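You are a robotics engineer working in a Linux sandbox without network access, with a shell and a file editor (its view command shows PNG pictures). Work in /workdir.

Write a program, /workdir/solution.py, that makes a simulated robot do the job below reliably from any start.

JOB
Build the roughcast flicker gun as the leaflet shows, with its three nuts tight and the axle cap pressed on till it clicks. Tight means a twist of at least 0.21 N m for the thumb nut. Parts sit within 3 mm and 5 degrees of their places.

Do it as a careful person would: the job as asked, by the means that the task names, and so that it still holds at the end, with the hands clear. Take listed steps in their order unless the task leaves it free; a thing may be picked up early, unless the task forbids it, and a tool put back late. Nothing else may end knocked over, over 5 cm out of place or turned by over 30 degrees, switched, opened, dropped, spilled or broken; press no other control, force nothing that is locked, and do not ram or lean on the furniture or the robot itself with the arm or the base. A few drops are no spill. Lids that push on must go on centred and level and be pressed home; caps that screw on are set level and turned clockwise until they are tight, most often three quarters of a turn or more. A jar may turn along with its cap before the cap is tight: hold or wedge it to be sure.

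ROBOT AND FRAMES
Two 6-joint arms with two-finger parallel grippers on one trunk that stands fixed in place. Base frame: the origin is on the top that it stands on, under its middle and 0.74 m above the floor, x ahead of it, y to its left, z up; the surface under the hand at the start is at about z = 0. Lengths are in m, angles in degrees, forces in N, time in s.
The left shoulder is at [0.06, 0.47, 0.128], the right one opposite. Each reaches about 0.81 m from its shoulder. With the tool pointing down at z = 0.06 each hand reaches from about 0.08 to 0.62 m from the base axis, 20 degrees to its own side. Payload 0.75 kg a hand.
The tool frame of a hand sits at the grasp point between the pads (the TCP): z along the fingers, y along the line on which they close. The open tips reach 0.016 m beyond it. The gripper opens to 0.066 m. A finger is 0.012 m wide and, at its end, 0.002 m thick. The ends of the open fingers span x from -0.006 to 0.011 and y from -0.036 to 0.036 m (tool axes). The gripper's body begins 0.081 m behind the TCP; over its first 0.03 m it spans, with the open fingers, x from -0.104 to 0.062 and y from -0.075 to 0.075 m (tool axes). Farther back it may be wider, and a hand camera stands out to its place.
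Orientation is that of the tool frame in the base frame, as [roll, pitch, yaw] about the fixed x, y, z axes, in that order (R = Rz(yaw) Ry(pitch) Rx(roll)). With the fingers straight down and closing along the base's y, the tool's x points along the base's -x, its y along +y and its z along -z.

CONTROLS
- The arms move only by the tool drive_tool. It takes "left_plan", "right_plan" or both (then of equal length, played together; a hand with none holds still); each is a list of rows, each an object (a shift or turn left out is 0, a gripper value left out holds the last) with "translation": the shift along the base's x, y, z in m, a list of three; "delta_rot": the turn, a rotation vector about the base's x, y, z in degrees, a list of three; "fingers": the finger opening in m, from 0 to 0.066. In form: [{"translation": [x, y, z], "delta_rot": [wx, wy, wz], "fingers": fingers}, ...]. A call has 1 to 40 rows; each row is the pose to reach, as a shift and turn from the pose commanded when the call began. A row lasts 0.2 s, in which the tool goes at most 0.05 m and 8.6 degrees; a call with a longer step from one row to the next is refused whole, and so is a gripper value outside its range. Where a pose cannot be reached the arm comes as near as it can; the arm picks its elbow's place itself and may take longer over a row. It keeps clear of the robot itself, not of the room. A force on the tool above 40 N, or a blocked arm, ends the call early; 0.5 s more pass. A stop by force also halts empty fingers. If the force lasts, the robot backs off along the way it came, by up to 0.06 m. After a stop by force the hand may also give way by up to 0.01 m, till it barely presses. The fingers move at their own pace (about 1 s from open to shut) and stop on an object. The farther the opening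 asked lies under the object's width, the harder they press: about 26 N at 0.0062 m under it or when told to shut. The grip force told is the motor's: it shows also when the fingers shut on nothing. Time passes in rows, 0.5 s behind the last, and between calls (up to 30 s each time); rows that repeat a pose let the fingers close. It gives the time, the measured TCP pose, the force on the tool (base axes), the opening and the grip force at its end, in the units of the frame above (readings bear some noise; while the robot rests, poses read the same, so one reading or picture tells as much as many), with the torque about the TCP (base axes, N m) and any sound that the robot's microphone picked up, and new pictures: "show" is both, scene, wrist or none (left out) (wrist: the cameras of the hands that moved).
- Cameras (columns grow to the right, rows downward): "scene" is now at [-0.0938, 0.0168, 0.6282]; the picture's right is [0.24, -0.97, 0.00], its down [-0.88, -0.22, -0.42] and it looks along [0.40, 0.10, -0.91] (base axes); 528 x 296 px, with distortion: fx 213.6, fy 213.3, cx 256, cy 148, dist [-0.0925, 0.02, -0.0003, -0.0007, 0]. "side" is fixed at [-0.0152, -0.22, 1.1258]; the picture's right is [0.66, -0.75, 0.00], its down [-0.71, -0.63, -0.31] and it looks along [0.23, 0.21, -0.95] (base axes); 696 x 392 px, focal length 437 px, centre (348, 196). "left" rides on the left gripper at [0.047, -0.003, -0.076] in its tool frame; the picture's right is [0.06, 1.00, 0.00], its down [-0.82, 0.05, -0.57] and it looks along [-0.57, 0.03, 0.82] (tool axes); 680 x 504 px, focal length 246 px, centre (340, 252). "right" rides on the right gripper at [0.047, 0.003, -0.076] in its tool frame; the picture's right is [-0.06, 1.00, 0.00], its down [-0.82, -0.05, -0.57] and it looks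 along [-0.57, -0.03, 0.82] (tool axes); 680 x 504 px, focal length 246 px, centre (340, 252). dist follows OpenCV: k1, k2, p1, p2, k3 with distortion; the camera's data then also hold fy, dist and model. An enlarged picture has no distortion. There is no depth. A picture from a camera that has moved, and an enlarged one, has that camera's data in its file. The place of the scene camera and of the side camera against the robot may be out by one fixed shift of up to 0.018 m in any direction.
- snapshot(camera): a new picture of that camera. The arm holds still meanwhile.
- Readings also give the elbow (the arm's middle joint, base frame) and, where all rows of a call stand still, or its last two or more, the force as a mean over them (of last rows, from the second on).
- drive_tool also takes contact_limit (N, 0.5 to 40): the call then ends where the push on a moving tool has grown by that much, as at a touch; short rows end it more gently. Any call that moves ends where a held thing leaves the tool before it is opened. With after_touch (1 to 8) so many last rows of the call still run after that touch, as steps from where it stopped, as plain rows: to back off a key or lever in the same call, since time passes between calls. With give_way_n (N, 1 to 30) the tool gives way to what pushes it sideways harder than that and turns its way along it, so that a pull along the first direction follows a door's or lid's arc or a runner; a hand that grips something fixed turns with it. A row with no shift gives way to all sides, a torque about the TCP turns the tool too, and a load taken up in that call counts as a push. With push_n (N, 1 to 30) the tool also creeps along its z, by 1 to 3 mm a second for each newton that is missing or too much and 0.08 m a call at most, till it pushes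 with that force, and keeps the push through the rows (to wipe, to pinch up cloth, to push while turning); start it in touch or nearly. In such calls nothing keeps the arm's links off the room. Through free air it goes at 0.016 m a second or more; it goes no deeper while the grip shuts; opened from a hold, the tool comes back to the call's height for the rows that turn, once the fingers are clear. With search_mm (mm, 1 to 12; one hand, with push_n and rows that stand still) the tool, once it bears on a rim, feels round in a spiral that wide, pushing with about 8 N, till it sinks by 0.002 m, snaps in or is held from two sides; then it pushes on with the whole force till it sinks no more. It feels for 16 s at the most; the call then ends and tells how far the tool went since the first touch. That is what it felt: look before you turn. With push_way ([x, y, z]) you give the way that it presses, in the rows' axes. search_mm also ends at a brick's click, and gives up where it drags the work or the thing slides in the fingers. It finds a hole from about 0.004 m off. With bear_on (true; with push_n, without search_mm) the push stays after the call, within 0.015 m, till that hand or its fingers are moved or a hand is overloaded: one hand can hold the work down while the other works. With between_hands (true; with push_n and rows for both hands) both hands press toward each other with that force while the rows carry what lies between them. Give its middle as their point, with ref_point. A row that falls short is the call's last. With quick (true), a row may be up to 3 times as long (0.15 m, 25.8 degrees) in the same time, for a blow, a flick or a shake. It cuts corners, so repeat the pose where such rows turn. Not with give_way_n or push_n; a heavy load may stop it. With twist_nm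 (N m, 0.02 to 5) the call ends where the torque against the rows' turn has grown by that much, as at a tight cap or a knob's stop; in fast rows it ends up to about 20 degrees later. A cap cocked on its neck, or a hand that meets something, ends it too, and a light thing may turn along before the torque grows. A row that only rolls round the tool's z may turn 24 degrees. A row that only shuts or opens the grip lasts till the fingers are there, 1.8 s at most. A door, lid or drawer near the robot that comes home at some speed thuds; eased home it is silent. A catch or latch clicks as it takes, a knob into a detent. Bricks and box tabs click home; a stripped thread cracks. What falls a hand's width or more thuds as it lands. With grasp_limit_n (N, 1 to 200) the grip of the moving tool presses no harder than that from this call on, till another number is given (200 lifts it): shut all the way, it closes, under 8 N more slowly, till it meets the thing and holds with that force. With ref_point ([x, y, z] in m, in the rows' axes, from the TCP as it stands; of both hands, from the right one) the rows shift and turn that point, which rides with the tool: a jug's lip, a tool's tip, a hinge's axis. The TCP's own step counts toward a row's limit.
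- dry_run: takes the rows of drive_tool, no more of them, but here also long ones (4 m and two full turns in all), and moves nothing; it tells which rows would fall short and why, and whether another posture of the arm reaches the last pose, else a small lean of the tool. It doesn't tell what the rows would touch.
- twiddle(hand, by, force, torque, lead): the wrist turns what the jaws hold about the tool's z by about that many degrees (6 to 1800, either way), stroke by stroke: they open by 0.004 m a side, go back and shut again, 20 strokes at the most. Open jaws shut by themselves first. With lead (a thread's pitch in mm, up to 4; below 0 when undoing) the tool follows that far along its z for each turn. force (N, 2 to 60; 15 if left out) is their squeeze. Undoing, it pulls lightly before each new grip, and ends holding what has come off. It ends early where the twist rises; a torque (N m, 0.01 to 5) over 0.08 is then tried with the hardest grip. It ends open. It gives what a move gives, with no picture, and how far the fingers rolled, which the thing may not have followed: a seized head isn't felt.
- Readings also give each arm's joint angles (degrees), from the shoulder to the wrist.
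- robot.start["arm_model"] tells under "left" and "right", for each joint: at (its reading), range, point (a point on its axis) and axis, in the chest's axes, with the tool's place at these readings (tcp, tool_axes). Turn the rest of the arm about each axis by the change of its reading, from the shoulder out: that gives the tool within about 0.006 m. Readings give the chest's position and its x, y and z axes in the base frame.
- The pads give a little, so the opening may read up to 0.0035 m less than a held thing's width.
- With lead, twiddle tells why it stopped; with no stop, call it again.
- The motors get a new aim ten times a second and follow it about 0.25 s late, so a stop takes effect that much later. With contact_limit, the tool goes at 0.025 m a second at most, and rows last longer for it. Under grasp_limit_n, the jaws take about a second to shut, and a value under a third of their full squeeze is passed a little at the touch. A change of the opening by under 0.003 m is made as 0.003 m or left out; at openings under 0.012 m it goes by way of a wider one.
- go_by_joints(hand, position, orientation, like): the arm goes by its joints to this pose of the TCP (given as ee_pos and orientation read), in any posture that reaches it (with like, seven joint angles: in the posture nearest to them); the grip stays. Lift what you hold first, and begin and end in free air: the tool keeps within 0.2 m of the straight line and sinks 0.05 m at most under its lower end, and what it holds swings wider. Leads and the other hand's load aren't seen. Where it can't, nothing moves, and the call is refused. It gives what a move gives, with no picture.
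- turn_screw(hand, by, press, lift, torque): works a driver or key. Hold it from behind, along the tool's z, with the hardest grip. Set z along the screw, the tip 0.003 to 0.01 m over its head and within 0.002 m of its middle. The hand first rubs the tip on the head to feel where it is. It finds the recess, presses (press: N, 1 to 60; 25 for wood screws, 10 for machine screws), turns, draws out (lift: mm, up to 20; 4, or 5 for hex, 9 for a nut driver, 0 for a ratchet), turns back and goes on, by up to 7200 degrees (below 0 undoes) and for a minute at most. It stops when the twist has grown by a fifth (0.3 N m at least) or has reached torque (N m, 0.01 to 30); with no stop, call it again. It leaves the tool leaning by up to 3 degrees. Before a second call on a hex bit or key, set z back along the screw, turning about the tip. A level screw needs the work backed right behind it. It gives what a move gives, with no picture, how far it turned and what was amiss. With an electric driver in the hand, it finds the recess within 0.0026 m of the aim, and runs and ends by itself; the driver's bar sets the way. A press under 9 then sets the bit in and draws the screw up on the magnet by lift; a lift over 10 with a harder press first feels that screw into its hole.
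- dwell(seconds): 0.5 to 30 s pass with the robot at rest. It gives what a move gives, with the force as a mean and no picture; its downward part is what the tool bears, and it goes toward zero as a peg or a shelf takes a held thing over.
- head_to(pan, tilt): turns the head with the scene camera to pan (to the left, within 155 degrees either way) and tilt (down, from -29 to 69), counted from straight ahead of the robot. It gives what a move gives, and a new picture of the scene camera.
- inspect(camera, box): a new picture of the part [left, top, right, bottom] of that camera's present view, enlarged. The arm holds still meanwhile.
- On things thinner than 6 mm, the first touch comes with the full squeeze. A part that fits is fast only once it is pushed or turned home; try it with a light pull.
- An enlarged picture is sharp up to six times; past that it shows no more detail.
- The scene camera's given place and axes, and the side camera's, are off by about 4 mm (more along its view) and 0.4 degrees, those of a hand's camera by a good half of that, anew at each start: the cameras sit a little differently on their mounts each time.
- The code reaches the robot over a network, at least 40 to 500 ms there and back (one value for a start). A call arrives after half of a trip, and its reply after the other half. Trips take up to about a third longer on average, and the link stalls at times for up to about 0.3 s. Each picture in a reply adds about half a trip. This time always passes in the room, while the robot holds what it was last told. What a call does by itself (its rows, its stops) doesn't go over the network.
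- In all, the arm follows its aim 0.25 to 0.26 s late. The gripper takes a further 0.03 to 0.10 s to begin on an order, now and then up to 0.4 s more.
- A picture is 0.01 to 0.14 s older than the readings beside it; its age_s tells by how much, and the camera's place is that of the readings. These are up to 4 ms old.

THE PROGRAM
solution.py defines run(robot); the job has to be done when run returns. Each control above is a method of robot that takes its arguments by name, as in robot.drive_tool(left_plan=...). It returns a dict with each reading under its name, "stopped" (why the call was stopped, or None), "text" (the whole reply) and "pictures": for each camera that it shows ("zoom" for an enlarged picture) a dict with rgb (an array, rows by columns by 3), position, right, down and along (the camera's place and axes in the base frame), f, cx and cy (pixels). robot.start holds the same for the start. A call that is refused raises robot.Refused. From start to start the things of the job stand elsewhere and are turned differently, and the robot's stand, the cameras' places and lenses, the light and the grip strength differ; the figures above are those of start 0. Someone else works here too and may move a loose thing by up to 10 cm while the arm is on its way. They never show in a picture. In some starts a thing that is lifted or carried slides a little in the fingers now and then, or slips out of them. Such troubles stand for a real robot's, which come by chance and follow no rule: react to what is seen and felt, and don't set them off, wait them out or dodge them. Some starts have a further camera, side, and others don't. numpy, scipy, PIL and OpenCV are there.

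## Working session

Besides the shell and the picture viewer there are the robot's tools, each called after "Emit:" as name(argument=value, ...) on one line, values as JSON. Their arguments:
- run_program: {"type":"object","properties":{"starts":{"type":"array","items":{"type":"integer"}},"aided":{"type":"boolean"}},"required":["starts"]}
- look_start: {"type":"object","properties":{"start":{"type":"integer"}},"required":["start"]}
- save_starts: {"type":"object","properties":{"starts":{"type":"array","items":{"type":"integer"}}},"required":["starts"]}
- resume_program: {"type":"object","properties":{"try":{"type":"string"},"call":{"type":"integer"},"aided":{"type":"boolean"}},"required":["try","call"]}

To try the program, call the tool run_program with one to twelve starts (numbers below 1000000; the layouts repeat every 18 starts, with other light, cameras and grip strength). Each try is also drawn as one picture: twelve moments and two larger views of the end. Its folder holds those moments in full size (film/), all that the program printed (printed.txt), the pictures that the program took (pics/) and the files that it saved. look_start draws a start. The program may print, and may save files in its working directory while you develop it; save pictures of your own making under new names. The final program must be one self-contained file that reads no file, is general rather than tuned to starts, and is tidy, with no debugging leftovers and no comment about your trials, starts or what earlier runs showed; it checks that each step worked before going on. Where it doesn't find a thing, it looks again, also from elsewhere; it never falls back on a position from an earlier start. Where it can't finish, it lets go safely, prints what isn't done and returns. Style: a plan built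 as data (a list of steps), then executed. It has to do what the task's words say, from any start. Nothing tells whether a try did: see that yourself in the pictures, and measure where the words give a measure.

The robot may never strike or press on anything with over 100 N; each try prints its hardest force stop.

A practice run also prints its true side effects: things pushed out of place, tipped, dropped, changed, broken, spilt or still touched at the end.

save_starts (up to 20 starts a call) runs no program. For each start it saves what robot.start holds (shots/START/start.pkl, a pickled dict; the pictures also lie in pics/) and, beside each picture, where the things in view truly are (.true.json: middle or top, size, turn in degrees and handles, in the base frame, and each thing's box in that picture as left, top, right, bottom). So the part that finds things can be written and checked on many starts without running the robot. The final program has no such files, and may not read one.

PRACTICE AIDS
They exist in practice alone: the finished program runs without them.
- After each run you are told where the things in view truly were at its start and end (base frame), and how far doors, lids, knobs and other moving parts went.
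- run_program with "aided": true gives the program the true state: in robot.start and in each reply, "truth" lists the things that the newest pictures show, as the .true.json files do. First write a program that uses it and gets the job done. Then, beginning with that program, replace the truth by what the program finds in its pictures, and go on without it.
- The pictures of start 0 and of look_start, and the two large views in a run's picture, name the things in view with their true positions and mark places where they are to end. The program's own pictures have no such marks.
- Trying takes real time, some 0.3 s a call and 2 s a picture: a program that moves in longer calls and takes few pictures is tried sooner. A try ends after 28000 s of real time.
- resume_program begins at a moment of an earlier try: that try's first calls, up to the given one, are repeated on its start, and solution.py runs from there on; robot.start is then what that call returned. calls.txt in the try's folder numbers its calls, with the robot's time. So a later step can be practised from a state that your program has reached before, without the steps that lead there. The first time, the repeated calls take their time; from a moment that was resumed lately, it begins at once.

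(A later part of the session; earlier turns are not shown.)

```bash
cd /workdir && cat src/c_vision.py src/d_arm.py
```

```text
# ---------------------------------------------------------------- vision

TABLE = (-60, 840), (-680, 840)


class Fit(namedtuple('Fit', 'pose score firm seen spread')):
    @property
    def sure(self):
        return self.score + self.firm > 1.02


def sample(image, uv, mode=cv2.INTER_LINEAR):
    flat = uv.reshape(-1, uv.shape[-2], 2).astype(np.float32)
    return cv2.remap(image, flat, None, mode).reshape(uv.shape[:-1] + image.shape[2:])


def meet(pose, rays, z=0.0):
    rays = rays @ pose[:3, :3].T
    return pose[:3, 3] + rays * ((z - pose[2, 3]) / np.minimum(rays[:, 2:], -1e-3))


class View:
    """A pinhole picture and the pose of its camera (x right, y down, z along)."""

    def __init__(self, rgb, pose, f, cx, cy):
        self.rgb, self.pose, self.f, self.cx, self.cy = rgb, pose, f, cx, cy
        self.size = np.array(rgb.shape[1::-1])
        self.cache = {}

    def moved(self, T):
        view = View(self.rgb, T @ self.pose, self.f, self.cx, self.cy)
        view.cache = self.cache
        return view

    def project(self, points):
        c = (points - self.pose[:3, 3]) @ self.pose[:3, :3]
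        return c[..., :2] / np.maximum(c[..., 2:], 1e-3) * self.f + (self.cx - 0.5, self.cy - 0.5)

    def rays(self, uv):
        """Directions through pixels, in the camera's frame."""
        return np.c_[(uv - (self.cx - 0.5, self.cy - 0.5)) / self.f, np.ones(len(uv))]

    def ground(self, uv, z=0.0):
        """Where the rays through pixels meet a level plane."""
        return meet(self.pose, self.rays(uv), z)

    def shows(self, points, border=3):
        uv = self.project(points)
        return ((uv > border) & (uv < self.size - 1 - border)).all(-1)

    def grain(self, point):
        """Millimetres a pixel at a point."""
        return max(apply(inv(self.pose), point)[2], 30) / self.f

    def gradients(self, step=1):
        """Doubled-angle colour gradients and the energy to set them against, at 1/step of the size."""
        if ('gradients', step) not in self.cache:
            image = self.rgb.astype(np.float32)
            if step > 1:
                image = cv2.resize(image, None, fx=1 / step, fy=1 / step, interpolation=cv2.INTER_AREA)
            image = cv2.GaussianBlur(image, (0, 0), 0.8)
            gx, gy = cv2.Scharr(image, -1, 1, 0, scale=1 / 32), cv2.Scharr(image, -1, 0, 1, scale=1 / 32)
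            add = np.ones((1, 3), np.float32)
            xx, yy, xy = (cv2.transform(a, add) for a in (gx * gx, gy * gy, gx * gy))
            energy, light = xx + yy, cv2.transform(image, add / 3)
            noise = np.median(energy[::4, ::4][light[::4, ::4] > 0])
            floor = 2 * noise + (0.03 * light) ** 2 + 0.5
            self.cache['gradients', step] = cv2.merge([xx - yy, 2 * xy, floor, energy])
        return self.cache['gradients', step]

    def directions(self, step):
        """Edge directions regardless of contrast, spread over about `step` pixels."""
        if ('directions', step) not in self.cache:
            base = max(step // 2, 1)
            g = self.gradients(base)
            field = g[..., :2] / (g[..., 2] + cv2.GaussianBlur(g[..., 3], (0, 0), 1.5))[..., None]
            self.cache['directions', step] = cv2.GaussianBlur(field, (0, 0), 0.6 * step / base), base
        return self.cache['directions', step]

    def contour(self, shape, T, covers, gap):
        """The edge points of a shape that this view shows, about `gap` pixels apart, in the shape's frame."""
        eye = self.pose[:3, 3]
        points, ways = shape.contour(apply(inv(T), eye), gap * self.grain(apply(T, shape.middle)))
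        world = apply(T, points)
        keep = self.shows(world)
        for other, place in covers:
            back = inv(place)
            keep[keep] = ~other.hides(apply(back, eye), apply(back, world[keep]))
        return points[keep], ways[keep]

    def normals(self, T, points, ways):
        uv = self.project(apply(T, points))
        return uv, unit(self.project(apply(T, points + 0.05 * ways)) - uv)[:, ::-1] * (1, -1)

    def peaks(self, uv, normals, span):
        """Offsets and weights of the edges that cross each point's normal."""
        offsets = np.arange(-span - 1, span + 2)
        g = sample(self.gradients(), uv[:, None] + offsets[:, None] * normals[:, None], cv2.INTER_CUBIC)
        along = np.sqrt(np.maximum((g[..., :2] * doubled(normals)[:, None]).sum(2), 0))
        a, b, c = along[:, :-2], along[:, 1:-1], along[:, 2:]
        peak = (b > a) & (b >= c)
        place = offsets[1:-1] + np.where(peak, 0.5 * (a - c) / np.minimum(a - 2 * b + c, -1e-6), 0)
        against = abs(g[:, 1:-1, 3]) + abs(g[:, 1:-1, 2]) + 0.05 * along.max(1, keepdims=True) ** 2 + 1e-6
        return place, peak * np.minimum(b * b / against, 1) ** 2


def table_points(gap):
    x, y = np.meshgrid(*[np.arange(high - gap / 2, low, -gap) for low, high in TABLE], indexing='ij')
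    return np.stack([x, y, 0 * x], -1)


def from_above(views):
    """Joins views from one place into one that looks straight down from there, with 1 mm a pixel on the table."""
    eye, ground = views[0].pose[:3, 3], table_points(1)
    total, weight = np.zeros(ground.shape, np.float32), np.zeros(ground.shape[:2], np.float32)
    for view in views:
        uv = view.project(ground)
        share = np.clip(np.minimum(uv, view.size - 1 - uv).min(-1) - 1, 0, 12).astype(np.float32)
        total += sample(view.rgb, uv, cv2.INTER_CUBIC) * share[..., None]
        weight += share
    return View((total / np.maximum(weight, 1e-3)[..., None]).astype(np.uint8), shift(*eye) @ turn('z', -90) @ turn('x', 180),
                eye[2], TABLE[1][1] - eye[1], TABLE[0][1] - eye[0])


def doubled(normals):
    return np.c_[normals[:, 0] ** 2 - normals[:, 1] ** 2, 2 * normals[:, 0] * normals[:, 1]]


def fit(shape, guess, sigma, views, covers=(), pivot=None, count=260):
    """Fits a shape's pose to the edges in the views.

    sigma is the doubt in the guess: shifts along and turns about the shape's axes, at the pivot.
    The score is the share of the expected edges that were found, `firm` that share among the edges of the
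    worst direction, and `seen` the share in sight.
    """
    sigma = np.asarray(sigma, float)
    at = shift(*(shape.middle if pivot is None else pivot))
    start, back = guess @ at, inv(at)

    def pose(x):
        return start @ twist(x * sigma) @ back

    def edges(x, count):
        found, share, T = [], 0, pose(x)
        for view in views:
            grain = view.grain(apply(T, shape.middle))
            whole = len(shape.contour(apply(inv(T), view.pose[:3, 3]), shape.radius / 8)[0]) * shape.radius / 8 / grain
            gap = max(min(whole, 4000) / count, 1.5)
            points, ways = view.contour(shape, T, covers, gap)
            if len(points) >= 8:
                found.append((view, points, ways))
                share = max(share, len(points) * gap / whole)
        return found, share

    def linear(x, found):
        for view, points, ways in found:
            uv, normals = view.normals(pose(x), points, ways)
            slopes = np.stack([view.project(apply(pose(x + d), points)) - uv for d in np.eye(6) * 0.01], 2) / 0.01
            yield view, uv, normals, slopes, (slopes * normals[:, :, None]).sum(1)

    def search(x, reach):
        """The best cells of a grid over the region x + reach * [-1, 1]^6, and the region of one cell."""
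        rows = list(linear(x, found))
        across = np.concatenate([r[4] for r in rows]) @ reach
        _, size, axes = np.linalg.svd(across / np.sqrt(len(across)), full_matrices=False)
        step = 1
        while np.prod(2 * np.round(size / step) + 1) > 2500:
            step *= 2
        counts = np.round(size / step)
        cell = reach @ axes.T / np.maximum(size / step, 1)
        grid = np.stack(np.meshgrid(*[np.arange(-n, n + 1) for n in counts]), -1).reshape(-1, 6) @ cell.T
        score = 0
        for view, uv, normals, slopes, _ in rows:
            field, base = view.directions(min(step, 16))
            moved = (uv + 0.5 + (grid @ slopes.reshape(-1, 6).T).reshape(len(grid), -1, 2)) / base - 0.5
            score = score + sample(field, moved).reshape(len(grid), -1) @ doubled(normals).ravel()
        score = score / len(across) - 0.002 / np.sqrt(step) * ((x + grid) ** 2).sum(1)
        return x + grid[score.argmax()], 1.5 * cell, step

    def refine(x, spans):
        for span in spans:
            rows = list(linear(x, found))
            place, weight = map(np.concatenate, zip(*[r[0].peaks(r[1], r[2], span) for r in rows]))
            across, index, d = np.concatenate([r[4] for r in rows]), np.arange(len(place)), np.zeros(6)
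            trust = min(1, 60 / len(place))
            for width in np.geomspace(span / 2, max(span / 5, 0.7), 5):
                miss = place - (across @ d)[:, None]
                w = weight * np.exp(-0.5 * (miss / width) ** 2)
                k = w.argmax(1)
                w, miss = w[index, k], miss[index, k]
                info = across.T * (w * trust / width ** 2) @ across + np.eye(6)
                d += np.linalg.solve(info, across.T @ (w * trust / width ** 2 * miss) - x - d)
            x = x + d
        miss = place - (across @ d)[:, None]
        met = (np.sqrt(weight) * np.exp(-0.5 * (miss / 1.2) ** 2)).max(1)
        facing = (np.concatenate([r[2] for r in rows]) @ polar(1, np.arange(0, 180, 5)).T) ** 4
        return x, met.mean(), (met @ facing / (facing.sum(0) + 1e-6)).min(), info

    x, reach = np.zeros(6), 2.5 * np.eye(6)
    for _ in range(6):
        found, share = edges(x, count // 2)
        if not found:
            return Fit(guess, 0.0, 0.0, 0.0, sigma)
        x, reach, step = search(x, reach)
        if step <= 2:
            break
    found, share = edges(x, count)
    if not found:
        return Fit(guess, 0.0, 0.0, 0.0, sigma)
    x, score, firm, info = refine(x, (7, 4, 3))
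    return Fit(pose(x), score, firm, share, np.sqrt(np.diag(inv(info))) * sigma)


def wood_grain(rgb, valid):
    """The fine texture of a picture, and where it has the colour that most of it has."""
    light = np.log(rgb.astype(np.float32).mean(2) + 8)
    soft = np.log(cv2.GaussianBlur(rgb.astype(np.float32), (0, 0), 1.5) + 4)
    hue = soft[..., ::2] - soft[..., 1:2]
    valid = valid & (light > np.log(30))
    wood = valid & (norm(hue - np.median(hue[valid], 0), axis=2) < 0.2) if valid.any() else valid
    return cv2.GaussianBlur(light, (0, 0), 0.9) - cv2.GaussianBlur(light, (0, 0), 3), wood.astype(np.float32)


def match_table(view, overview, half=18):
    """Pairs of rays, of a hand's view and of the overview, that meet on the table top."""
    if 'grain' not in overview.cache:
        overview.cache['grain'] = wood_grain(overview.rgb, overview.rgb.any(2))
    texture, bare = overview.cache['grain']
    centre = overview.project(view.ground(np.array([[view.cx, 0.75 * view.cy]]))[0])
    low, high = np.maximum(centre - 260, 0).astype(int), np.minimum(centre + 260, overview.size).astype(int)
    if (high - low).min() < 100:
        return None
    pixels = np.stack(np.meshgrid(*map(np.arange, low, high)), -1)
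    ground = overview.ground(pixels.reshape(-1, 2)).reshape(pixels.shape[:2] + (3,))
    steep = unit(view.pose[:3, 3] - ground)[..., 2] > 0.6
    for reach, stride, slack in ((55, 20, 5), (9, 20, 1.5), (3, 14, 0.8)):
        uv = view.project(ground)
        mine, wood = wood_grain(sample(view.rgb, uv, cv2.INTER_CUBIC), view.shows(ground) & steep)
        wood, pairs = cv2.blur(wood, (2 * half + 5,) * 2), []
        for i, j in itertools.product(*[range(half, n - half, stride) for n in mine.shape]):
            corner = np.maximum(pixels[i, j] - half - reach, 0)
            window = texture[corner[1]:pixels[i, j, 1] + half + reach + 1, corner[0]:pixels[i, j, 0] + half + reach + 1]
            if wood[i, j] < 0.95:
                continue
            likeness = cv2.matchTemplate(window, mine[i - half:i + half + 1, j - half:j + half + 1], cv2.TM_CCOEFF_NORMED)
            _, best, _, (u, v) = cv2.minMaxLoc(likeness)
            found = corner + half + (u, v)
            if best > 0.4 and 0 < u < likeness.shape[1] - 1 and 0 < v < likeness.shape[0] - 1 and bare[found[1], found[0]]:
                a, b = np.array([likeness[v, u - 1], likeness[v - 1, u]]), np.array([likeness[v, u + 1], likeness[v + 1, u]])
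                pairs.append((uv[i, j], ground[i, j, :2], found + 0.5 * (a - b) / np.minimum(a - 2 * best + b, -1e-6)))
        if len(pairs) < 12:
            return None
        own, here, there = map(np.array, zip(*pairs))
        target = overview.ground(there)[:, :2]
        good = cv2.findHomography(here, target, cv2.RANSAC, slack)[1].ravel() > 0
        if good.sum() < 12:
            return None
        rays, pose = view.rays(own[good]), view.pose
        x = least_squares(lambda x: np.r_[(meet(pose @ twist(x), rays)[:, :2] - target[good]).ravel(), x / 10],
                          np.zeros(6), loss='soft_l1').x
        view = view.moved(pose @ twist(x) @ inv(pose))
    return rays, overview.rays(there[good])
# ---------------------------------------------------------------- the arms

UPPER_ARM, FOREARM, HAND, ELBOW_SET = 305.9, 300.0, 199.7, 11.22
SHOULDER = {'left': np.array([60, 470, 128.0]), 'right': np.array([60, -470, 128.0])}
MOUNT = {'left': twist((47, -2.9, -75.75, -28.08, -26.46, 83.64)),
         'right': twist((47, 2.9, -75.6, -26.88, -28.54, 90.23))}
JOINT_LOW, JOINT_HIGH = np.array([-175, -104, 2, -175, 5, -175]), np.array([175, 70, 178, 175, 126, 175])
FRICTION = np.array([(0.27, 0.22, 0.1, 0.13, 0.15, 0.38), (-0.27, -0.15, -0.5, -0.13, -0.05, -0.33)])
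SAG = np.array([(0, 1.45, 1.0, 0, 0.35, 0), (0, 0.48, 0.75, 0, 0.1, 0)])
OPEN = 66.0


def links(side, q):
    """The elbow, the wrist and the tool's pose for the joint angles of an ideal arm."""
    base = shift(*SHOULDER[side]) @ turn('z', q[0])
    elbow = base @ turn('y', q[1] + ELBOW_SET) @ shift(z=UPPER_ARM)
    wrist = elbow @ turn('y', q[2] - ELBOW_SET) @ shift(z=FOREARM)
    return elbow[:3, 3], wrist[:3, 3], wrist @ turn('z', q[3]) @ turn('y', q[4]) @ turn('z', q[5]) @ shift(z=HAND)


def chain(side, q):
    return links(side, q)[2]


def joints(side, T):
    """The joint angles of an ideal arm for tool poses; NaN where they are out of reach."""
    x, y, z = np.moveaxis(T[..., :3, 3] - HAND * T[..., :3, 2] - SHOULDER[side], -1, 0)
    reach, waist, lean = np.sqrt(x * x + y * y + z * z), np.arctan2(y, x), np.arctan2(np.hypot(x, y), z)
    with np.errstate(invalid='ignore'):
        upper = lean - np.arccos((UPPER_ARM ** 2 + reach ** 2 - FOREARM ** 2) / (2 * UPPER_ARM * reach))
        fore = lean + np.arccos((FOREARM ** 2 + reach ** 2 - UPPER_ARM ** 2) / (2 * FOREARM * reach))
    cw, sw, cf, sf = np.cos(waist), np.sin(waist), np.cos(fore), np.sin(fore)
    back = np.stack([cw * cf, sw * cf, -sf, -sw, cw, 0 * cw, cw * sf, sw * sf, cf], -1).reshape(x.shape + (3, 3))
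    M = back @ T[..., :3, :3]
    q = np.stack([waist, upper, fore - upper, np.arctan2(M[..., 1, 2], M[..., 0, 2]),
                  np.arccos(np.clip(M[..., 2, 2], -1, 1)), np.arctan2(M[..., 2, 1], -M[..., 2, 0])], -1)
    return np.degrees(q) + (0, -ELBOW_SET, ELBOW_SET, 0, 0, 0)


def burden(q):
    """The arm's own weight on each joint, roughly from 0 to 1."""
    upper, fore = np.radians(q[..., 1] + ELBOW_SET), np.radians(q[..., 1] + q[..., 2])
    roll, pitch = np.radians(q[..., 3]), np.radians(q[..., 4])
    hand = np.sin(fore) * np.cos(pitch) + np.cos(fore) * np.sin(pitch) * np.cos(roll)
    none = 0 * hand
    return np.stack([none, np.sin(upper) + 0.55 * np.sin(fore) + 0.1 * hand, np.sin(fore) + 0.2 * hand, none, hand, none], -1)


def span(*postures):
    """Roughly how far the hand goes through these postures."""
    return norm(np.diff(postures, axis=0) * (9.5, 9.5, 7.5, 3.5, 4, 2), axis=1).sum()


def sweep(side, a, b, shares):
    """Postures between two others: the first three joints go evenly, and the tool keeps its lean as it swings."""
    tools = [chain(side, a + (b - a) * s) for s in np.linspace(0, 1, 7)]
    swing = wrap(np.diff([np.degrees(np.arctan2(T[1, 1], T[0, 1])) for T in tools])).sum()
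    rest = untwist(inv(turn('z', swing) @ tools[0]) @ tools[-1])[3:]
    poses = []
    for s in shares:
        T = turn('z', swing * s) @ tools[0] @ twist(np.r_[0, 0, 0, rest * s])
        T[:3, 3] = links(side, a + (b - a) * s)[1] + HAND * T[:3, 2]
        poses.append(T)
    return joints(side, np.array(poses))


def pointing(heading, tilt=0.0):
    """A tool that points down, leant by tilt toward heading. With tilt above 0 its camera is underneath."""
    return turn('z', heading) @ turn('y', 180 - tilt)


def camera_pose(picture):
    T = shift(*np.array(picture['position']) * 1000)
    T[:3, :3] = Rotation.from_matrix(np.c_[picture['right'], picture['down'], picture['along']]).as_matrix()
    return T


class Flaws:
    """How an arm differs from its readings: joint offsets, sag, the camera's seat and the arm's stand."""
    DOUBT = np.array([3.0] * 6 + [0.4, 0.6, 0.2] + [2.0] * 3 + [0.25] * 3 + [4, 4, 1.5, 0.4, 0.4])
    USUAL = np.array([0.0] * 6 + [0.1, -0.5, 0] + [0] * 11)

    def __init__(self, side, values=USUAL):
        self.side, self.values = side, np.array(values)
        self.mount = twist(values[9:15]) @ MOUNT[side]
        self.stand = shift(*SHOULDER[side]) @ twist([*values[15:], 0]) @ shift(*-SHOULDER[side])

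    def bend(self, q):
        return self.values[:6] + burden(q) * (0, *self.values[6:8], 0, self.values[8], 0)

    def tool(self, q):
        return self.stand @ chain(self.side, q + self.bend(q))

    def camera(self, q):
        return self.tool(q) @ self.mount

    def solve(self, T):
        q = joints(self.side, inv(self.stand) @ T)
        return q - self.bend(q - self.bend(q))


class Arm:
    """One arm: true poses from its readings, and moves that allow for the friction in its joints."""

    def __init__(self, rig, side):
        self.rig, self.side, self.flaws = rig, side, Flaws(side)
        self.offset, self.offsets = np.zeros(3), 0
        self.friction, self.rising, self.lost = FRICTION.copy(), np.zeros(6, int), True
        self.read(rig.robot.start)
        self.aim, self.goal = chain(side, self.q), self.q

    def read(self, reply):
        T = shift(*np.array(reply[self.side + '_ee_pos']) * 1000)
        T[:3, :3] = Rotation.from_euler('xyz', reply[self.side + '_orientation'], degrees=True).as_matrix()
        picture = (reply.get('pictures') or {}).get(self.side)
        if picture:
            self.offsets += 1
            self.offset += (T[:3, 3] - self.told(picture)[:3, 3] - self.offset) / self.offsets
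        self.q = joints(self.side, shift(*-self.offset) @ T)
        self.width = reply[self.side + '_width'] * 1000
        self.force = np.array(reply[self.side + '_contact_force'])
        self.torque = -T[:3, 2] @ reply[self.side + '_ft_torque']

    def told(self, picture):
        return camera_pose(picture) @ inv(MOUNT[self.side])

    @property
    def tool(self):
        return self.flaws.tool(self.q)

    def jaws(self, tool=None, width=None):
        tool, width = self.tool if tool is None else tool, self.width if width is None else width
        return [(finger, tool @ shift(y=s * width / 2)) for finger, s in zip(FINGERS, (1, -1))]

    def look(self, points=None):
        """A picture from the hand, enlarged on the points if there are any."""
        if points is None:
            picture = self.rig.call('snapshot', camera=self.side)['pictures'][self.side]
        else:
            lens = self.rig.robot.start['pictures'][self.side]
            picture = self.rig.enlarge(self.side, as_view(lens, self.flaws.camera(self.q)), points)
        self.q = joints(self.side, self.told(picture))
        return as_view(picture, self.flaws.camera(self.q))

    def lag(self, q):
        """How far each joint ends from its command when it comes falling, and when it comes rising."""
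        return self.friction + SAG * burden(q)

    def regain(self):
        """After a stop the commanded pose is not known: this sets it anew. The hand has to be in free air."""
        if self.lost:
            command = self.q - self.lag(self.q).mean(0)
            self.aim, self.goal, self.lost = chain(self.side, command), self.q, False
            self.rig.call('go_by_joints', hand=self.side, position=(self.aim[:3, 3] / 1000).tolist(),
                          orientation=Rotation.from_matrix(self.aim[:3, :3]).as_euler('xyz', degrees=True).tolist(),
                          like=np.insert(command, 2, 0).tolist())

    def halted(self):
        self.aim, self.goal, self.lost = chain(self.side, self.q - self.lag(self.q).mean(0)), self.q, True

    def send(self, aims, fingers=None, **options):
        """Plays commanded poses, one a row."""
        while aims:
            rows = []
            for aim in aims[:40]:
                spin = Rotation.from_matrix(aim[:3, :3] @ self.aim[:3, :3].T).as_rotvec(degrees=True)
                if norm(spin) > 150:
                    break
                rows.append({'translation': ((aim - self.aim)[:3, 3] / 1000).tolist(), 'delta_rot': spin.tolist()})
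            if fingers is not None:
                rows[0]['fingers'] = float(np.clip(fingers, 0, OPEN)) / 1000
            reply = self.rig.call('drive_tool', **{self.side + '_plan': rows}, **options)
            self.aim, aims = aims[len(rows) - 1], aims[len(rows):]
            if reply['stopped']:
                self.halted()
                break
        return reply

    def play(self, path, pace=40.0, free=True, rest=0, **options):
        """Follows joint angles at `pace` mm a row. In free air the end teaches what the joints lag."""
        aims, command, moved = [], joints(self.side, self.aim), np.zeros(6)
        for q in path:
            if np.isnan(q).any():
                raise Trouble('the %s arm cannot reach a pose' % self.side)
            rising = np.where(abs(q - self.goal) > 0.04, q > self.goal, self.rising)
            self.rising, moved = rising, moved * (rising == self.rising) + abs(q - self.goal)
            target = q - self.lag(q)[rising, range(6)]
            bare = untwist(inv(chain(self.side, self.goal)) @ chain(self.side, q))
            count = int(np.ceil(max(norm(bare[:3]) / pace, norm(bare[3:]) / 7.5, abs(q - self.goal).max() / 12, 1e-3)))
            while True:
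                steps = [chain(self.side, command + (target - command) * (k + 1) / count) for k in range(count)]
                gaps = np.array([untwist(inv(a) @ b) for a, b in zip([chain(self.side, command)] + steps, steps)])
                if norm(gaps[:, :3], axis=1).max() < 48 and norm(gaps[:, 3:], axis=1).max() < 8.4:
                    break
                count += 1
            aims, command, self.goal = aims + steps, target, q
        reply = self.send(aims + aims[-1:] * rest, **options)
        if free and reply['stopped']:
            raise Trouble('the %s arm was stopped: %s' % (self.side, reply['stopped']))
        if free and not self.lost:
            self.friction[self.rising, range(6)] += 0.4 * (moved > 0.6) * np.clip(self.q - self.goal, -1, 1)
        return reply

    def line(self, T, start=None, step=15.0):
        """Joint angles along a straight way to a true pose."""
        start = self.flaws.tool(self.goal) if start is None else start
        way, spin = (T - start)[:3, 3], untwist(T @ inv(start))[3:]
        count = int(np.ceil(max(norm(way) / step, norm(spin) / 7, 1e-3)))
        poses = []
        for k in np.arange(1, count + 1) / count:
            poses.append(twist(np.r_[0, 0, 0, spin * k]) @ start)
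            poses[-1][:3, 3] = start[:3, 3] + way * k
        return self.flaws.solve(np.array(poses))

    def leant(self, T, pivot=0.0):
        """The pose itself if the elbow stays well bent, or else leant toward the shoulder about a point of its axis."""
        at = shift(*apply(T, (0, 0, pivot)))
        heading = turn('z', np.degrees(np.arctan2(*(at[:3, 3] - SHOULDER[self.side])[1::-1])))
        for tilt in np.arange(0, 45, 0.5):
            leant = at @ heading @ turn('y', -tilt) @ inv(at @ heading) @ T
            if self.flaws.solve(leant)[2] > 32:
                break
        return leant

    def move(self, T, pace=25.0, **options):
        return self.play(self.line(T, step=max(pace, 5)), pace, **options)

    def roll(self, angle, pace=23.5, **options):
        """Turns the wrist alone; above 0 is clockwise for a tool that points down."""
        count = int(np.ceil(abs(angle) / pace))
        rows = [{'delta_rot': (self.aim[:3, 2] * angle * (k + 1) / count).tolist()} for k in range(count)]
        reply = self.rig.call('drive_tool', **{self.side + '_plan': rows}, **options)
        self.aim, self.goal = self.aim @ turn('z', angle), self.goal + (0, 0, 0, 0, 0, angle)
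        if reply['stopped']:
            self.halted()
        return reply

    def grip(self, width, **options):
        return self.send([self.aim], fingers=width, **options)


def as_view(picture, pose):
    return View(np.ascontiguousarray(picture['rgb']), pose, picture['f'], picture['cx'], picture['cy'])
```

```bash
cd /workdir && cat src/e_rig.py src/f_survey.py
```

```text
# ---------------------------------------------------------------- the robot as a whole

HEAD_DOUBT = np.array([10, 10, 10, 0.4, 0.4, 0.4])
CALIBRATION = [(360, 380, 240, -20, 20), (300, 200, 235, 0, 0), (200, 150, 235, -50, 0), (330, 90, 240, 90, 0),
               (310, 100, 240, 155, 0), (330, 50, 240, 150, -30), (240, 30, 300, -20, 25), (230, 60, 235, 25, 15),
               (300, 110, 240, -100, 0), (240, 240, 230, -160, 0)]


class Rig:
    """Both arms and the head camera, all calibrated against the grain of the table top."""

    def __init__(self, robot):
        self.robot, self.heard = robot, ''
        self.arms = {side: Arm(self, side) for side in SHOULDER}
        self.lens, self.head_flaw = None, np.eye(4)

    def call(self, name, **arguments):
        try:
            reply = getattr(self.robot, name)(**arguments)
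        except self.robot.Refused as refusal:
            raise Trouble('%s was refused: %s' % (name, refusal))
        if 'left_ee_pos' in reply:
            for arm in self.arms.values():
                arm.read(reply)
        self.heard += str(reply.get('heard') or '')
        return reply

    def prepare(self):
        """Lifts both hands out of the head's sight, calibrates, and gives the view of the whole table."""
        for side, arm in self.arms.items():
            arm.regain()
            arm.move(arm.leant(shift(z=max(300 - arm.tool[2, 3], 0)) @ arm.tool))
            arm.play([self.rest(side)])
        self.lens = self.call('head_to', pan=5, tilt=62)['pictures']['scene']
        return self.calibrate(self.overview())

    def enlarge(self, camera, view, points, zoom=None, bulge=0.0):
        uv = view.project(np.asarray(points, float)) - (view.cx, view.cy)
        uv = uv * (1 + bulge * np.minimum((uv ** 2).sum(1, keepdims=True) / view.f ** 2, 1.5)) + (view.cx, view.cy)
        low, high = np.clip(uv.min(0), 0, view.size), np.clip(uv.max(0), 0, view.size)
        size = view.size / (zoom or np.clip((view.size / (high - low + 1)).min(), 1.05, 6))
        corner = np.clip((low + high - size) / 2, 0, view.size - size)
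        return self.call('inspect', camera=camera, box=np.r_[corner, corner + size].tolist())['pictures']['zoom']

    def head_view(self, picture):
        return as_view(picture, self.head_flaw @ camera_pose(picture))

    def head_look(self, points, zoom=None):
        return self.head_view(self.enlarge('scene', self.head_view(self.lens), points, zoom, 0.85 * self.lens['dist'][0]))

    def overview(self):
        """The whole table as the head sees it."""
        return from_above(list(self.tiles(table_points(40).reshape(-1, 3))))

    def tiles(self, points, zoom=3.6):
        lens = self.head_view(self.lens)
        uv = lens.project(points) - (lens.cx, lens.cy)
        uv = uv * (1 + 0.85 * self.lens['dist'][0] * np.minimum((uv ** 2).sum(1, keepdims=True) / lens.f ** 2, 1.5))
        uv, size = np.clip(uv + (lens.cx, lens.cy), 0, lens.size), lens.size / zoom

        def spread(values, width):
            count = int(np.ceil(max(np.ptp(values) - width, 0) / (0.9 * width))) + 1
            return np.linspace(values.min(), max(values.max() - width, values.min()), count)

        for top in spread(uv[:, 1], size[1]):
            for left in spread(uv[abs(uv[:, 1] - top - size[1] / 2) <= size[1] / 2 + 1, 0], size[0]):
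                corner = np.minimum((left, top), lens.size - size)
                reply = self.call('inspect', camera='scene', box=np.r_[corner, corner + size].tolist())
                yield self.head_view(reply['pictures']['zoom'])

    def calibrate(self, overview):
        """Fits the flaws of both arms and of the head so that all cameras see the table's grain in one place."""
        sightings, x = [], np.zeros(6 + 2 * len(Flaws.DOUBT))
        eye = shift(*overview.pose[:3, 3])

        def unpack(x):
            values = Flaws.USUAL + Flaws.DOUBT * x[6:].reshape(2, -1)
            return eye @ twist(x[:6] * HEAD_DOUBT) @ inv(eye), {s: Flaws(s, v) for s, v in zip(SHOULDER, values)}

        def misses(x):
            head, flaws = unpack(x)
            return np.array([(meet(flaws[side].camera(q), own) - meet(head @ overview.pose, other))[:, :2]
                             for side, q, own, other in sightings])

        for side, arm in self.arms.items():
            for place in CALIBRATION:
                arm.play([self.posture(side, *place)], rest=1)
                rays = match_table(arm.look(), overview)
                if rays:
                    some = np.linspace(0, len(rays[0]) - 1, 40).astype(int)
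                    sightings.append((side, arm.q, rays[0][some], rays[1][some]))
            arm.play([self.rest(side)])
        while min(sum(s[0] == side for s in sightings) for side in SHOULDER) >= 5:
            x = least_squares(lambda x: np.r_[misses(x).ravel(), x], x, method='lm').x
            errors = norm(misses(x), axis=2).mean(1)
            if errors.max() < 1.2:
                self.head_flaw, flaws = unpack(x)
                for side, arm in self.arms.items():
                    arm.flaws = flaws[side]
                return overview.moved(self.head_flaw)
            sightings.pop(errors.argmax())
        raise Trouble('the cameras could not be matched to each other')

    def posture(self, side, x, y, z, swing=0.0, tilt=0.0):
        """Joint angles for a place given as for the left arm; swing turns the tool from the arm's own heading."""
        s = 1 if side == 'left' else -1
        heading = np.degrees(np.arctan2(s * y - SHOULDER[side][1], x - SHOULDER[side][0]))
        return self.arms[side].flaws.solve(shift(x, s * y, z) @ pointing(heading + s * swing, tilt))

    def rest(self, side):
        return self.posture(side, 270, 370, 310)
# ---------------------------------------------------------------- finding the parts

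Look = namedtuple('Look', 'count tint slack step yaws lying', defaults=[None])
ANY_WAY = np.arange(0, 360, 7.5)
LOOKS = {
    'leaflet': Look(1, (-0.15, 0.2), 0.1, 5, range(-20, 21, 4)),
    'frame': Look(1, (-0.6, 0.62), 0.2, 5, ANY_WAY),
    'plate': Look(1, (-0.74, 0.7), 0.2, 5, ANY_WAY),
    'hood': Look(1, (-0.12, 0.16), 0.08, 5, ANY_WAY),
    'rack': Look(1, (0.0, -0.05), 0.1, 3, range(-110, -69, 4)),
    'crank': Look(1, (0.9, 0.1), 0.35, 3, ANY_WAY),
    'wheel': Look(4, (-0.19, 0.26), 0.1, 2, (0, 22.5, 45, 67.5)),
    'spacer': Look(3, (-0.17, 0.18), 0.1, 2, (0,)),
    'shaft': Look(1, (-0.03, 0.05), 0.15, 2, (0, 30, 60), shift(-78, 0, 13) @ turn('y', 92.3)),
    'handle': Look(1, (0.08, -0.28), 0.13, 2, (0,), shift(-56, 0, 15.6) @ turn('y', 90)),
    'bar': Look(1, (0.16, -0.72), 0.25, 2, (0,), shift(-55, 0, 6.8) @ turn('y', 90)),
    'nut': Look(3, (-0.1, -0.35), 0.5, 2, (0,)),
    'cap': Look(1, (-0.2, 0.25), 0.13, 2, (0,)),
}
YAW_DOUBT = {'wheel': 10, 'shaft': 12, 'nut': 8, 'spacer': 0.01, 'handle': 0.01, 'bar': 0.01, 'cap': 0.01}


class Thing:
    """Something on the table. It is loose, held, fitted (a part of the gun) or fixed."""

    def __init__(self, kind, pose):
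        self.kind, self.shape, self.pose = kind, SHAPES[kind], pose
        self.state = 'loose' if kind in GRIPS else 'fitted' if kind == 'frame' else 'fixed'

    @property
    def body(self):
        return self.shape, self.pose

    @property
    def points(self):
        return apply(self.pose, self.shape.skin)


def tints(view):
    """The colour of each pixel of a view from above, set against the colour of the table's wood."""
    if 'tints' not in view.cache:
        soft = np.log(cv2.GaussianBlur(view.rgb.astype(np.float32), (0, 0), 1) + 4)
        hue, ground = soft[..., ::2] - soft[..., 1:2], table_points(1)[:soft.shape[0], :soft.shape[1]]
        wood = (abs(ground[..., 0] - 330) < 280) & (abs(ground[..., 1]) < 480) & (soft[..., 1] > np.log(35)) & (hue[..., 0] > hue[..., 1])
        view.cache['tints'] = hue - np.median(hue[wood], 0)
    return view.cache['tints']


def bare(view, bodies):
    """Which pixels none of the bodies covers."""
    mask = view.rgb.any(2).astype(np.uint8)
    for shape, pose in bodies:
        corners = apply(pose, shape.quads)
        for quad in view.project(corners[corners[..., 2].max(1) < view.pose[2, 3] - 20]):
            cv2.fillConvexPoly(mask, np.round(quad).astype(np.int32), 0)
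    return cv2.erode(mask, np.ones((3, 3))).astype(np.float32)


def find_walls(view):
    """The walls behind the table and to its left, which stand just beyond where the wood ends."""
    grey, walls = np.diff(tints(view))[..., 0], []
    for profile, high, low in ((np.median(np.c_[grey[:, 280:580], grey[:, 1120:1400]], 1), TABLE[0][1], 560),
                               (np.median(grey[200:650], 0), TABLE[1][1], 480)):
        steps = np.convolve(profile[:high - low], np.repeat((-0.1, 0.1), 10), 'valid')
        walls.append(high - steps.argmax() + 10 if steps.max() > 0.1 else high)
    return walls


def floor(things, places):
    """The height of what a part stands on at these places: the rack's board, the table, or -1 at the board's edge."""
    for rack in (t for t in things if t.kind == 'rack'):
        outside = (abs(apply(inv(rack.pose), places)) - rack.shape.high)[:, :2].max(1)
        return np.select([outside < 2, outside < 10], [14, -1], 0)
    return np.zeros(len(places))


def scan(view, kind, rests, step, things, covers):
    """Rates all places on the table for a part in each of its resting poses, and gives the best poses in turn."""
    shape, look, mask = SHAPES[kind], LOOKS[kind], bare(view, [c for c in covers if c[0] is not SHAPES['rack']])
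    field, base = view.directions(step)
    field = field * cv2.resize(mask, field.shape[1::-1], interpolation=cv2.INTER_AREA)[..., None]
    colour = np.exp(-0.5 * ((tints(view) - np.float32(look.tint)) ** 2).sum(2) / look.slack ** 2) * mask
    grid = np.array(list(itertools.product(np.arange(-20, 20) * step, repeat=2)), np.float32)
    rated, tried = [], []

    def slid(points, grid):
        uv = view.project(points)
        slopes = np.stack([view.project(points + d) - uv for d in np.eye(3)[:2]]).reshape(2, -1)
        return uv.astype(np.float32) + (grid @ slopes.astype(np.float32)).reshape(len(grid), -1, 2)

    for centre in table_points(40 * step).reshape(-1, 3):
        heights = floor(things, level(grid, 0) + centre)
        for z, rest in itertools.product(np.unique(heights[heights >= 0]), rests):
            T = shift(*centre[:2], z) @ rest
            if sample(colour, slid(apply(T, shape.dots), grid[::7])).mean(1).max() < 0.15:
                continue
            points, ways = shape.contour(apply(inv(T), view.pose[:3, 3]), shape.radius / 9)
            edges = sample(field, (slid(apply(T, points), grid) + 0.5) / base - 0.5).reshape(len(grid), -1)
            score = edges @ doubled(view.normals(T, points, ways)[1]).ravel() / len(points) * np.sqrt(step)
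            score = ((score + 0.3 * sample(colour, slid(apply(T, shape.dots), grid)).mean(1)) * (heights == z)).reshape(40, 40)
            peaks = np.flatnonzero((score == cv2.dilate(score, np.ones((13, 13)))) & (score > 0.4))
            rated += [(score.flat[k], shift(*grid[k]) @ T) for k in peaks]
    for _, T in sorted(rated, key=lambda r: -r[0]):
        if all(norm(apply(T, shape.middle) - other) > 4 * step for other in tried):
            tried.append(apply(T, shape.middle))
            yield T


def survey(view, things, covers):
    """Brings the list of things up to date with a view from above. The covers are the robot's own parts."""
    def bodies(*ignored):
        return covers + [t.body for t in things if t not in ignored]

    for thing in [t for t in things if t.state == 'loose']:
        found = fit(thing.shape, thing.pose, (1.5, 1.5, 1, 0.3, 0.3, 2), [view], bodies(thing))
        if found.seen > 0.45 and found.score + found.firm < 0.9:
            things.remove(thing)
    ways = [(kind, [turn('z', yaw) for yaw in look.yaws], look.step, (look.step, look.step, 0.2, 0.1, 0.1))
            for kind, look in LOOKS.items()]
    ways += [(kind, [turn('z', yaw) @ look.lying for yaw in ANY_WAY], 4, (6, 5, 6, 4, 6))
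             for kind, look in LOOKS.items() if look.lying is not None]
    for kind, rests, step, doubt in ways:
        missing = LOOKS[kind].count - sum(t.kind == kind for t in things)
        guesses = itertools.islice(scan(view, kind, rests, step, things, bodies()), missing + 4) if missing else ()
        finds = [fit(SHAPES[kind], T, (*doubt, YAW_DOUBT.get(kind, 3)), [view], bodies()) for T in guesses]
        TRACE('finds', kind, *[(f.pose, f.score, f.firm, f.seen) for f in finds])
        for found in sorted(finds, key=lambda f: -f.score - f.firm):
            apart = all(norm((found.pose - t.pose)[:3, 3]) > 20 for t in things if t.kind == kind)
            borne = tilt_of(found.pose) > 45 or abs(floor(things, found.pose[None, :3, 3])[0] - found.pose[2, 3]) < 0.9
            if missing and apart and borne and found.sure and found.seen > 0.33:
                things.append(Thing(kind, found.pose))
                missing -= 1
```

```bash
cd /workdir && cat src/g_space.py src/h_grips.py
```

```text
# ---------------------------------------------------------------- free space

PAD = np.array([2.5, 0, 11])
STAND_POINTS = [circle(r, z, at[:2], 60) for at in SHOULDER.values() for r, z in ((110, 20), (70, 70))]


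def hand_points(width):
    return np.concatenate([FINGERS[0].skin[::2] + (0, width / 2, 0), FINGERS[1].skin[::2] - (0, width / 2, 0), PALM.skin])


class Space:
    """What an arm has to keep clear of: things, walls and the stands of the arms."""

    def __init__(self, arm, things, walls):
        self.arm, self.walls = arm, np.array(walls)
        self.tree = cKDTree(np.concatenate([t.points for t in things] + STAND_POINTS))

    def gap(self, q, points, enough=20.0):
        """The least distance from the arm, with these points riding on its tool, to anything but the table."""
        if not ((q > JOINT_LOW) & (q < JOINT_HIGH)).all():
            return -np.inf
        elbow, wrist, _ = links(self.arm.side, q)
        limb, points = np.linspace(elbow, wrist, 10), apply(self.arm.flaws.tool(q), points)
        corner = SHOULDER[self.arm.side][:2] + polar(300 * np.sin(np.radians(q[1])), q[0])
        rough = min((self.walls - points[:, :2].max(0)).min(), (self.walls - np.r_[limb[:, :2], [corner]].max(0)).min() - 40,
                    self.tree.query(limb, distance_upper_bound=enough + 45)[0].min() - 45, points[:, 2].min() + enough - 1)
        return min(rough, self.tree.query(points, distance_upper_bound=enough)[0].min(), enough)

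    def route(self, start, goal, points, margin=12.0):
        """Postures that lead to the goal with the margin to spare."""
        side, flaws, rng = self.arm.side, self.arm.flaws, np.random.default_rng(0)
        ends = [(q, min(self.gap(q, points), apply(flaws.tool(q), points)[:, 2].min(), margin) - 1) for q in (start, goal)]

        def leg(a, b, step):
            count = int(span(a, b) / step) + 1
            return sweep(side, a, b, np.arange(1, count + 1) / count)

        def free(a, b):
            way = leg(a, b, 14)
            if not abs(np.diff([a, *way, b], axis=0)).max() < 15:
                return False
            for q in rng.permutation(way):
                near = min([margin] + [gap + 0.1 * span(q, end) for end, gap in ends])
                if self.gap(q, points, margin) < near or apply(flaws.tool(q), points)[:, 2].min() < near:
                    return False
            return True

        def through(*vias):
            return np.concatenate([leg(a, b, 38) for a, b in itertools.pairwise((start, *vias, goal))])

        if free(start, goal):
            return through()
        vias, out, back = [], [], []
        for share in np.r_[np.zeros(80), np.ones(80), rng.random(200)]:
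            tool = flaws.tool(sweep(side, start, goal, [share])[0])
            tool[:3, 3] += rng.normal((0, 0, 80), 55) * rng.uniform(0.3, 1.6)
            q = flaws.solve(tool)
            if tool[2, 3] > 60 and self.gap(q, points, margin + 5) >= margin + 5:
                vias.append(q)
        for q in sorted(vias, key=lambda q: span(start, q, goal)):
            leaves, arrives = free(start, q), free(q, goal)
            if leaves and arrives:
                return through(q)
            out, back = out + [q] * leaves, back + [q] * arrives
        for a, b in sorted(itertools.product(out, back), key=lambda ab: span(start, *ab, goal))[:300]:
            if free(a, b):
                return through(a, b)
        raise Trouble('no free way for the %s arm' % side)
# ---------------------------------------------------------------- ways to hold the parts

Grip = namedtuple('Grip', 'width spots tilts best_tilt symmetry play')
Hold = namedtuple('Hold', 'cost arm thing pose grip backing spin drop')
ROUND = range(0, 360, 15)
LEANS = (-20, -10, 0, 10, 20, 30, 40, 45)


def around(heights, headings=ROUND):
    """Spots for the fingertips on a part's axis: x, y, z and the heading of the tool."""
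    return [(0, 0, z, heading) for z in heights for heading in headings]


GRIPS = {
    'shaft': Grip(13.6, around((95, 115, 135), range(0, 360, 90)), (10, 20, 30, 40), 25, 90, 0.2),
    'wheel': Grip(32, around((10.5,)), LEANS, 5, 90, 2),
    'spacer': Grip(30, around((3,)), LEANS, 5, 15, 0.01),
    'handle': Grip(29, around((85, 65)), (-30, 0, 10, 20, 30, 45, 60), 20, 15, 0.01),
    'bar': Grip(13.6, around((99, 85)), LEANS[2:], 15, 15, 0.01),
    'hood': Grip(1.8, [(*polar(66.1, a), 93, a + s) for a in range(165, 271, 15) for s in (90, 270)], LEANS, 0, 360, 2),
    'plate': Grip(36, around((9,)), LEANS, 5, 360, 2),
    'nut': Grip(27, around((3,), range(15, 360, 30)), LEANS, 0, 30, 3),
    'crank': Grip(29.6, around((7,)), LEANS, 5, 360, 2),
    'cap': Grip(20, around((3,)), LEANS, 0, 15, 0.01),
}


def grip_pose(spot, tilt):
    """The tool in a part's frame, with the lowest corner of its fingers at the spot's height."""
    t = np.radians(tilt)
    return shift(*spot[:3]) @ shift(z=5 * np.cos(t) + 5 * abs(np.sin(t))) @ pointing(spot[3], tilt) @ shift(*-PAD)


def raised(T, heights):
    return np.array([shift(z=h) @ T for h in heights])


def strain(arm, poses):
    """How awkward these tool poses are for an arm; infinite where it cannot take them."""
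    q = arm.flaws.solve(np.asarray(poses))
    if not ((q > JOINT_LOW + 3) & (q < JOINT_HIGH - 2)).all() or q[:, 2].min() < 24 or np.ptp(q, axis=0).max() > 60:
        return np.inf
    over = np.maximum([(45 - q[:, 2]) / 12, (35 - q[:, 4]) / 15, (abs(q[:, 5]) - 120) / 50, (-50 - q[:, 1]) / 30], 0)
    return ((over ** 2).sum(0) + (q[:, 3] / 45) ** 2 + abs(q[:, 5]) / 400).max()


Step = namedtuple('Step', 'name action kind at seat guide top mouths wiggle', defaults=[None, None, (), 4])
HOVER, LIFT = 24.0, 50.0


class Bench:
    """What is known of the table, and plans for taking the parts and placing them."""

    def __init__(self, arms, things, walls):
        self.arms, self.things, self.walls = arms, things, walls
        self.rng = np.random.default_rng(0)

    def all(self, state, kind=None):
        return [t for t in self.things if t.state == state and kind in (None, t.kind)]

    @property
    def frame(self):
        return self.all('fitted', 'frame')[0]

    def space(self, arm, *ignored):
        return Space(arm, [t for t in self.things if t not in ignored], self.walls)

    def seat(self, step, spin=0.0):
        """Where a part is to end. What goes on the shaft follows the shaft."""
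        frame = self.frame.pose
        if step.guide != 'shaft':
            return upright(*apply(frame, (*step.at, 0))[:2], step.seat, yaw_of(frame) + spin)
        top = self.all('fitted', 'shaft')[0].pose @ shift(z=SHAFT_TOP - BASE_TOP)
        return upright(*top[:2, 3], step.seat, yaw_of(frame) + wrap(yaw_of(top) - yaw_of(frame), 90) + spin)

    def shift_gun(self, old, new):
        """Slides the frame and all that is on it over the table, as some pose on it is seen to have changed."""
        spin = yaw_of(new @ inv(old))
        change = upright(*(new - turn('z', spin) @ old)[:2, 3], 0, spin)
        for thing in self.all('fitted'):
            thing.pose = change @ thing.pose

    def choose(self, thing, seat, top, whim=0.0):
        """The best hold to take a thing, carry it over the height `top` and lower it toward a seat, or None.

        Whim adds chance to the choice, so that a hold that has failed need not come again.
        """
        spec, rise = GRIPS[thing.kind], top + HOVER - seat[2, 3]
        drops = np.r_[np.arange(0, rise - HOVER, 6), rise - 10, rise + 10]
        open_hand, tight_hand = hand_points(min(spec.width + 26, OPEN)), hand_points(spec.width + 4)
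        spaces = {arm: (self.space(arm, thing), self.space(arm)) for arm in self.arms}
        poses = [thing.pose]
        if thing.kind in ('handle', 'bar', 'spacer') and tilt_of(thing.pose) > 45:
            poses.append(thing.pose @ shift(z=thing.shape.high[2]) @ turn('y', 180))

        @functools.cache
        def take_strain(arm, end, spot, tilt):
            return strain(arm, raised(poses[end] @ grip_pose(spot, tilt), (0, LIFT)))

        @functools.cache
        def put_strain(arm, spot, tilt):
            return strain(arm, raised(seat @ grip_pose(spot, tilt), (max(rise - 100, 0), rise + 10)))

        @functools.cache
        def take_room(arm, end, spot, tilt):
            tool, (others, everything) = poses[end] @ grip_pose(spot, tilt), spaces[arm]
            for reach in (45, 65, 85, 110) if apply(tool, open_hand)[:, 2].min() > 0.5 else ():
                back = unit((0, 0, 1) - tool[:3, 2]) * reach
                if everything.gap(arm.flaws.solve(shift(*back) @ tool), open_hand) > 9:
                    way = [shift(*back * k / 3) @ tool for k in range(3)] + [shift(z=LIFT) @ tool]
                    gap = min(others.gap(q, open_hand) for q in arm.flaws.solve(np.array(way)))
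                    return (((20 - gap) / 9) ** 2 if gap > 3 else np.inf), shift(*back)
            return np.inf, None

        @functools.cache
        def put_room(arm, spot, tilt):
            reached = np.inf
            for drop, q in zip(drops[::-1], arm.flaws.solve(raised(seat @ grip_pose(spot, tilt), drops[::-1]))):
                if spaces[arm][0].gap(q, tight_hand, 6) < 2.8:
                    break
                reached = drop
            return (reached / 25 if reached <= max(min(rise - HOVER - 20, 75), 0) else np.inf), reached

        options, best = [], None
        for arm, end, spot, tilt in itertools.product(spaces, range(len(poses)), spec.spots, spec.tilts):
            first = take_strain(arm, end, spot, tilt) + ((tilt - spec.best_tilt) / 18) ** 2 + whim * self.rng.random()
            for spin in range(0, 360, spec.symmetry) if first < np.inf else ():
                turned = (*spot[:3], (spot[3] + spin) % 360)
                options.append((first + put_strain(arm, turned, tilt), arm, end, spot, turned, tilt))
        for cost, arm, end, spot, turned, tilt in sorted(options, key=lambda o: o[0]):
            least = best.cost if best else np.inf
            if cost >= least:
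                break
            if cost + put_room(arm, turned, tilt)[0] < least:
                (a, backing), (b, drop) = take_room(arm, end, spot, tilt), put_room(arm, turned, tilt)
                if cost + a + b < least:
                    best = Hold(cost + a + b, arm, thing, poses[end], grip_pose(spot, tilt), backing, turned[3] - spot[3], drop)
        return best

    def spare_places(self, thing):
        """Free upright poses on the table for a thing, those within easy reach first."""
        spec, points = GRIPS[thing.kind], thing.shape.skin[::3]
        others = cKDTree(np.concatenate([t.points for t in self.things if t is not thing] + STAND_POINTS)[:, :2])
        yaws = yaw_of(self.frame.pose) + np.arange(0, spec.symmetry, 45 if spec.symmetry == 360 else 90)
        options = []
        for x, y, yaw in itertools.product(range(120, 521, 40), range(-400, 401, 40), yaws):
            pose = upright(x, y, 0, yaw)
            room = others.query(apply(pose, points)[:, :2], distance_upper_bound=70)[0].min()
            if room > 25:
                options.append((np.hypot(x - 220, y / 1.5) - 3 * min(room, 70), pose))
        return [pose for _, pose in sorted(options, key=lambda o: o[0])]

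    def detour(self, thing, step, later):
        """A hold and a spare place that bring a thing to where the bench `later` has a hold for its step."""
        best, least, found = None, np.inf, 0
        for place in self.spare_places(thing)[:60]:
            double = Thing(thing.kind, place)
            then = Bench(self.arms, [t for t in later.things if t is not thing] + [double], self.walls)
            second = then.choose(double, then.seat(step), step.top)
            first = second and self.choose(thing, place, 10)
            if first:
                found += 1
                if first.cost + second.cost < least:
                    best, least = (first, place @ turn('z', first.spin)), first.cost + second.cost
            if found == 4:
                break
        return best

    def ahead(self, steps):
        """The bench as it will be after these steps."""
        later = Bench(self.arms, [t for t in self.things if t.state != 'loose' or all(s.kind != t.kind for s in steps)], self.walls)
        for step in steps:
            later.things.append(Thing(step.kind, later.seat(step)))
            later.things[-1].state = 'fitted'
        return later
```

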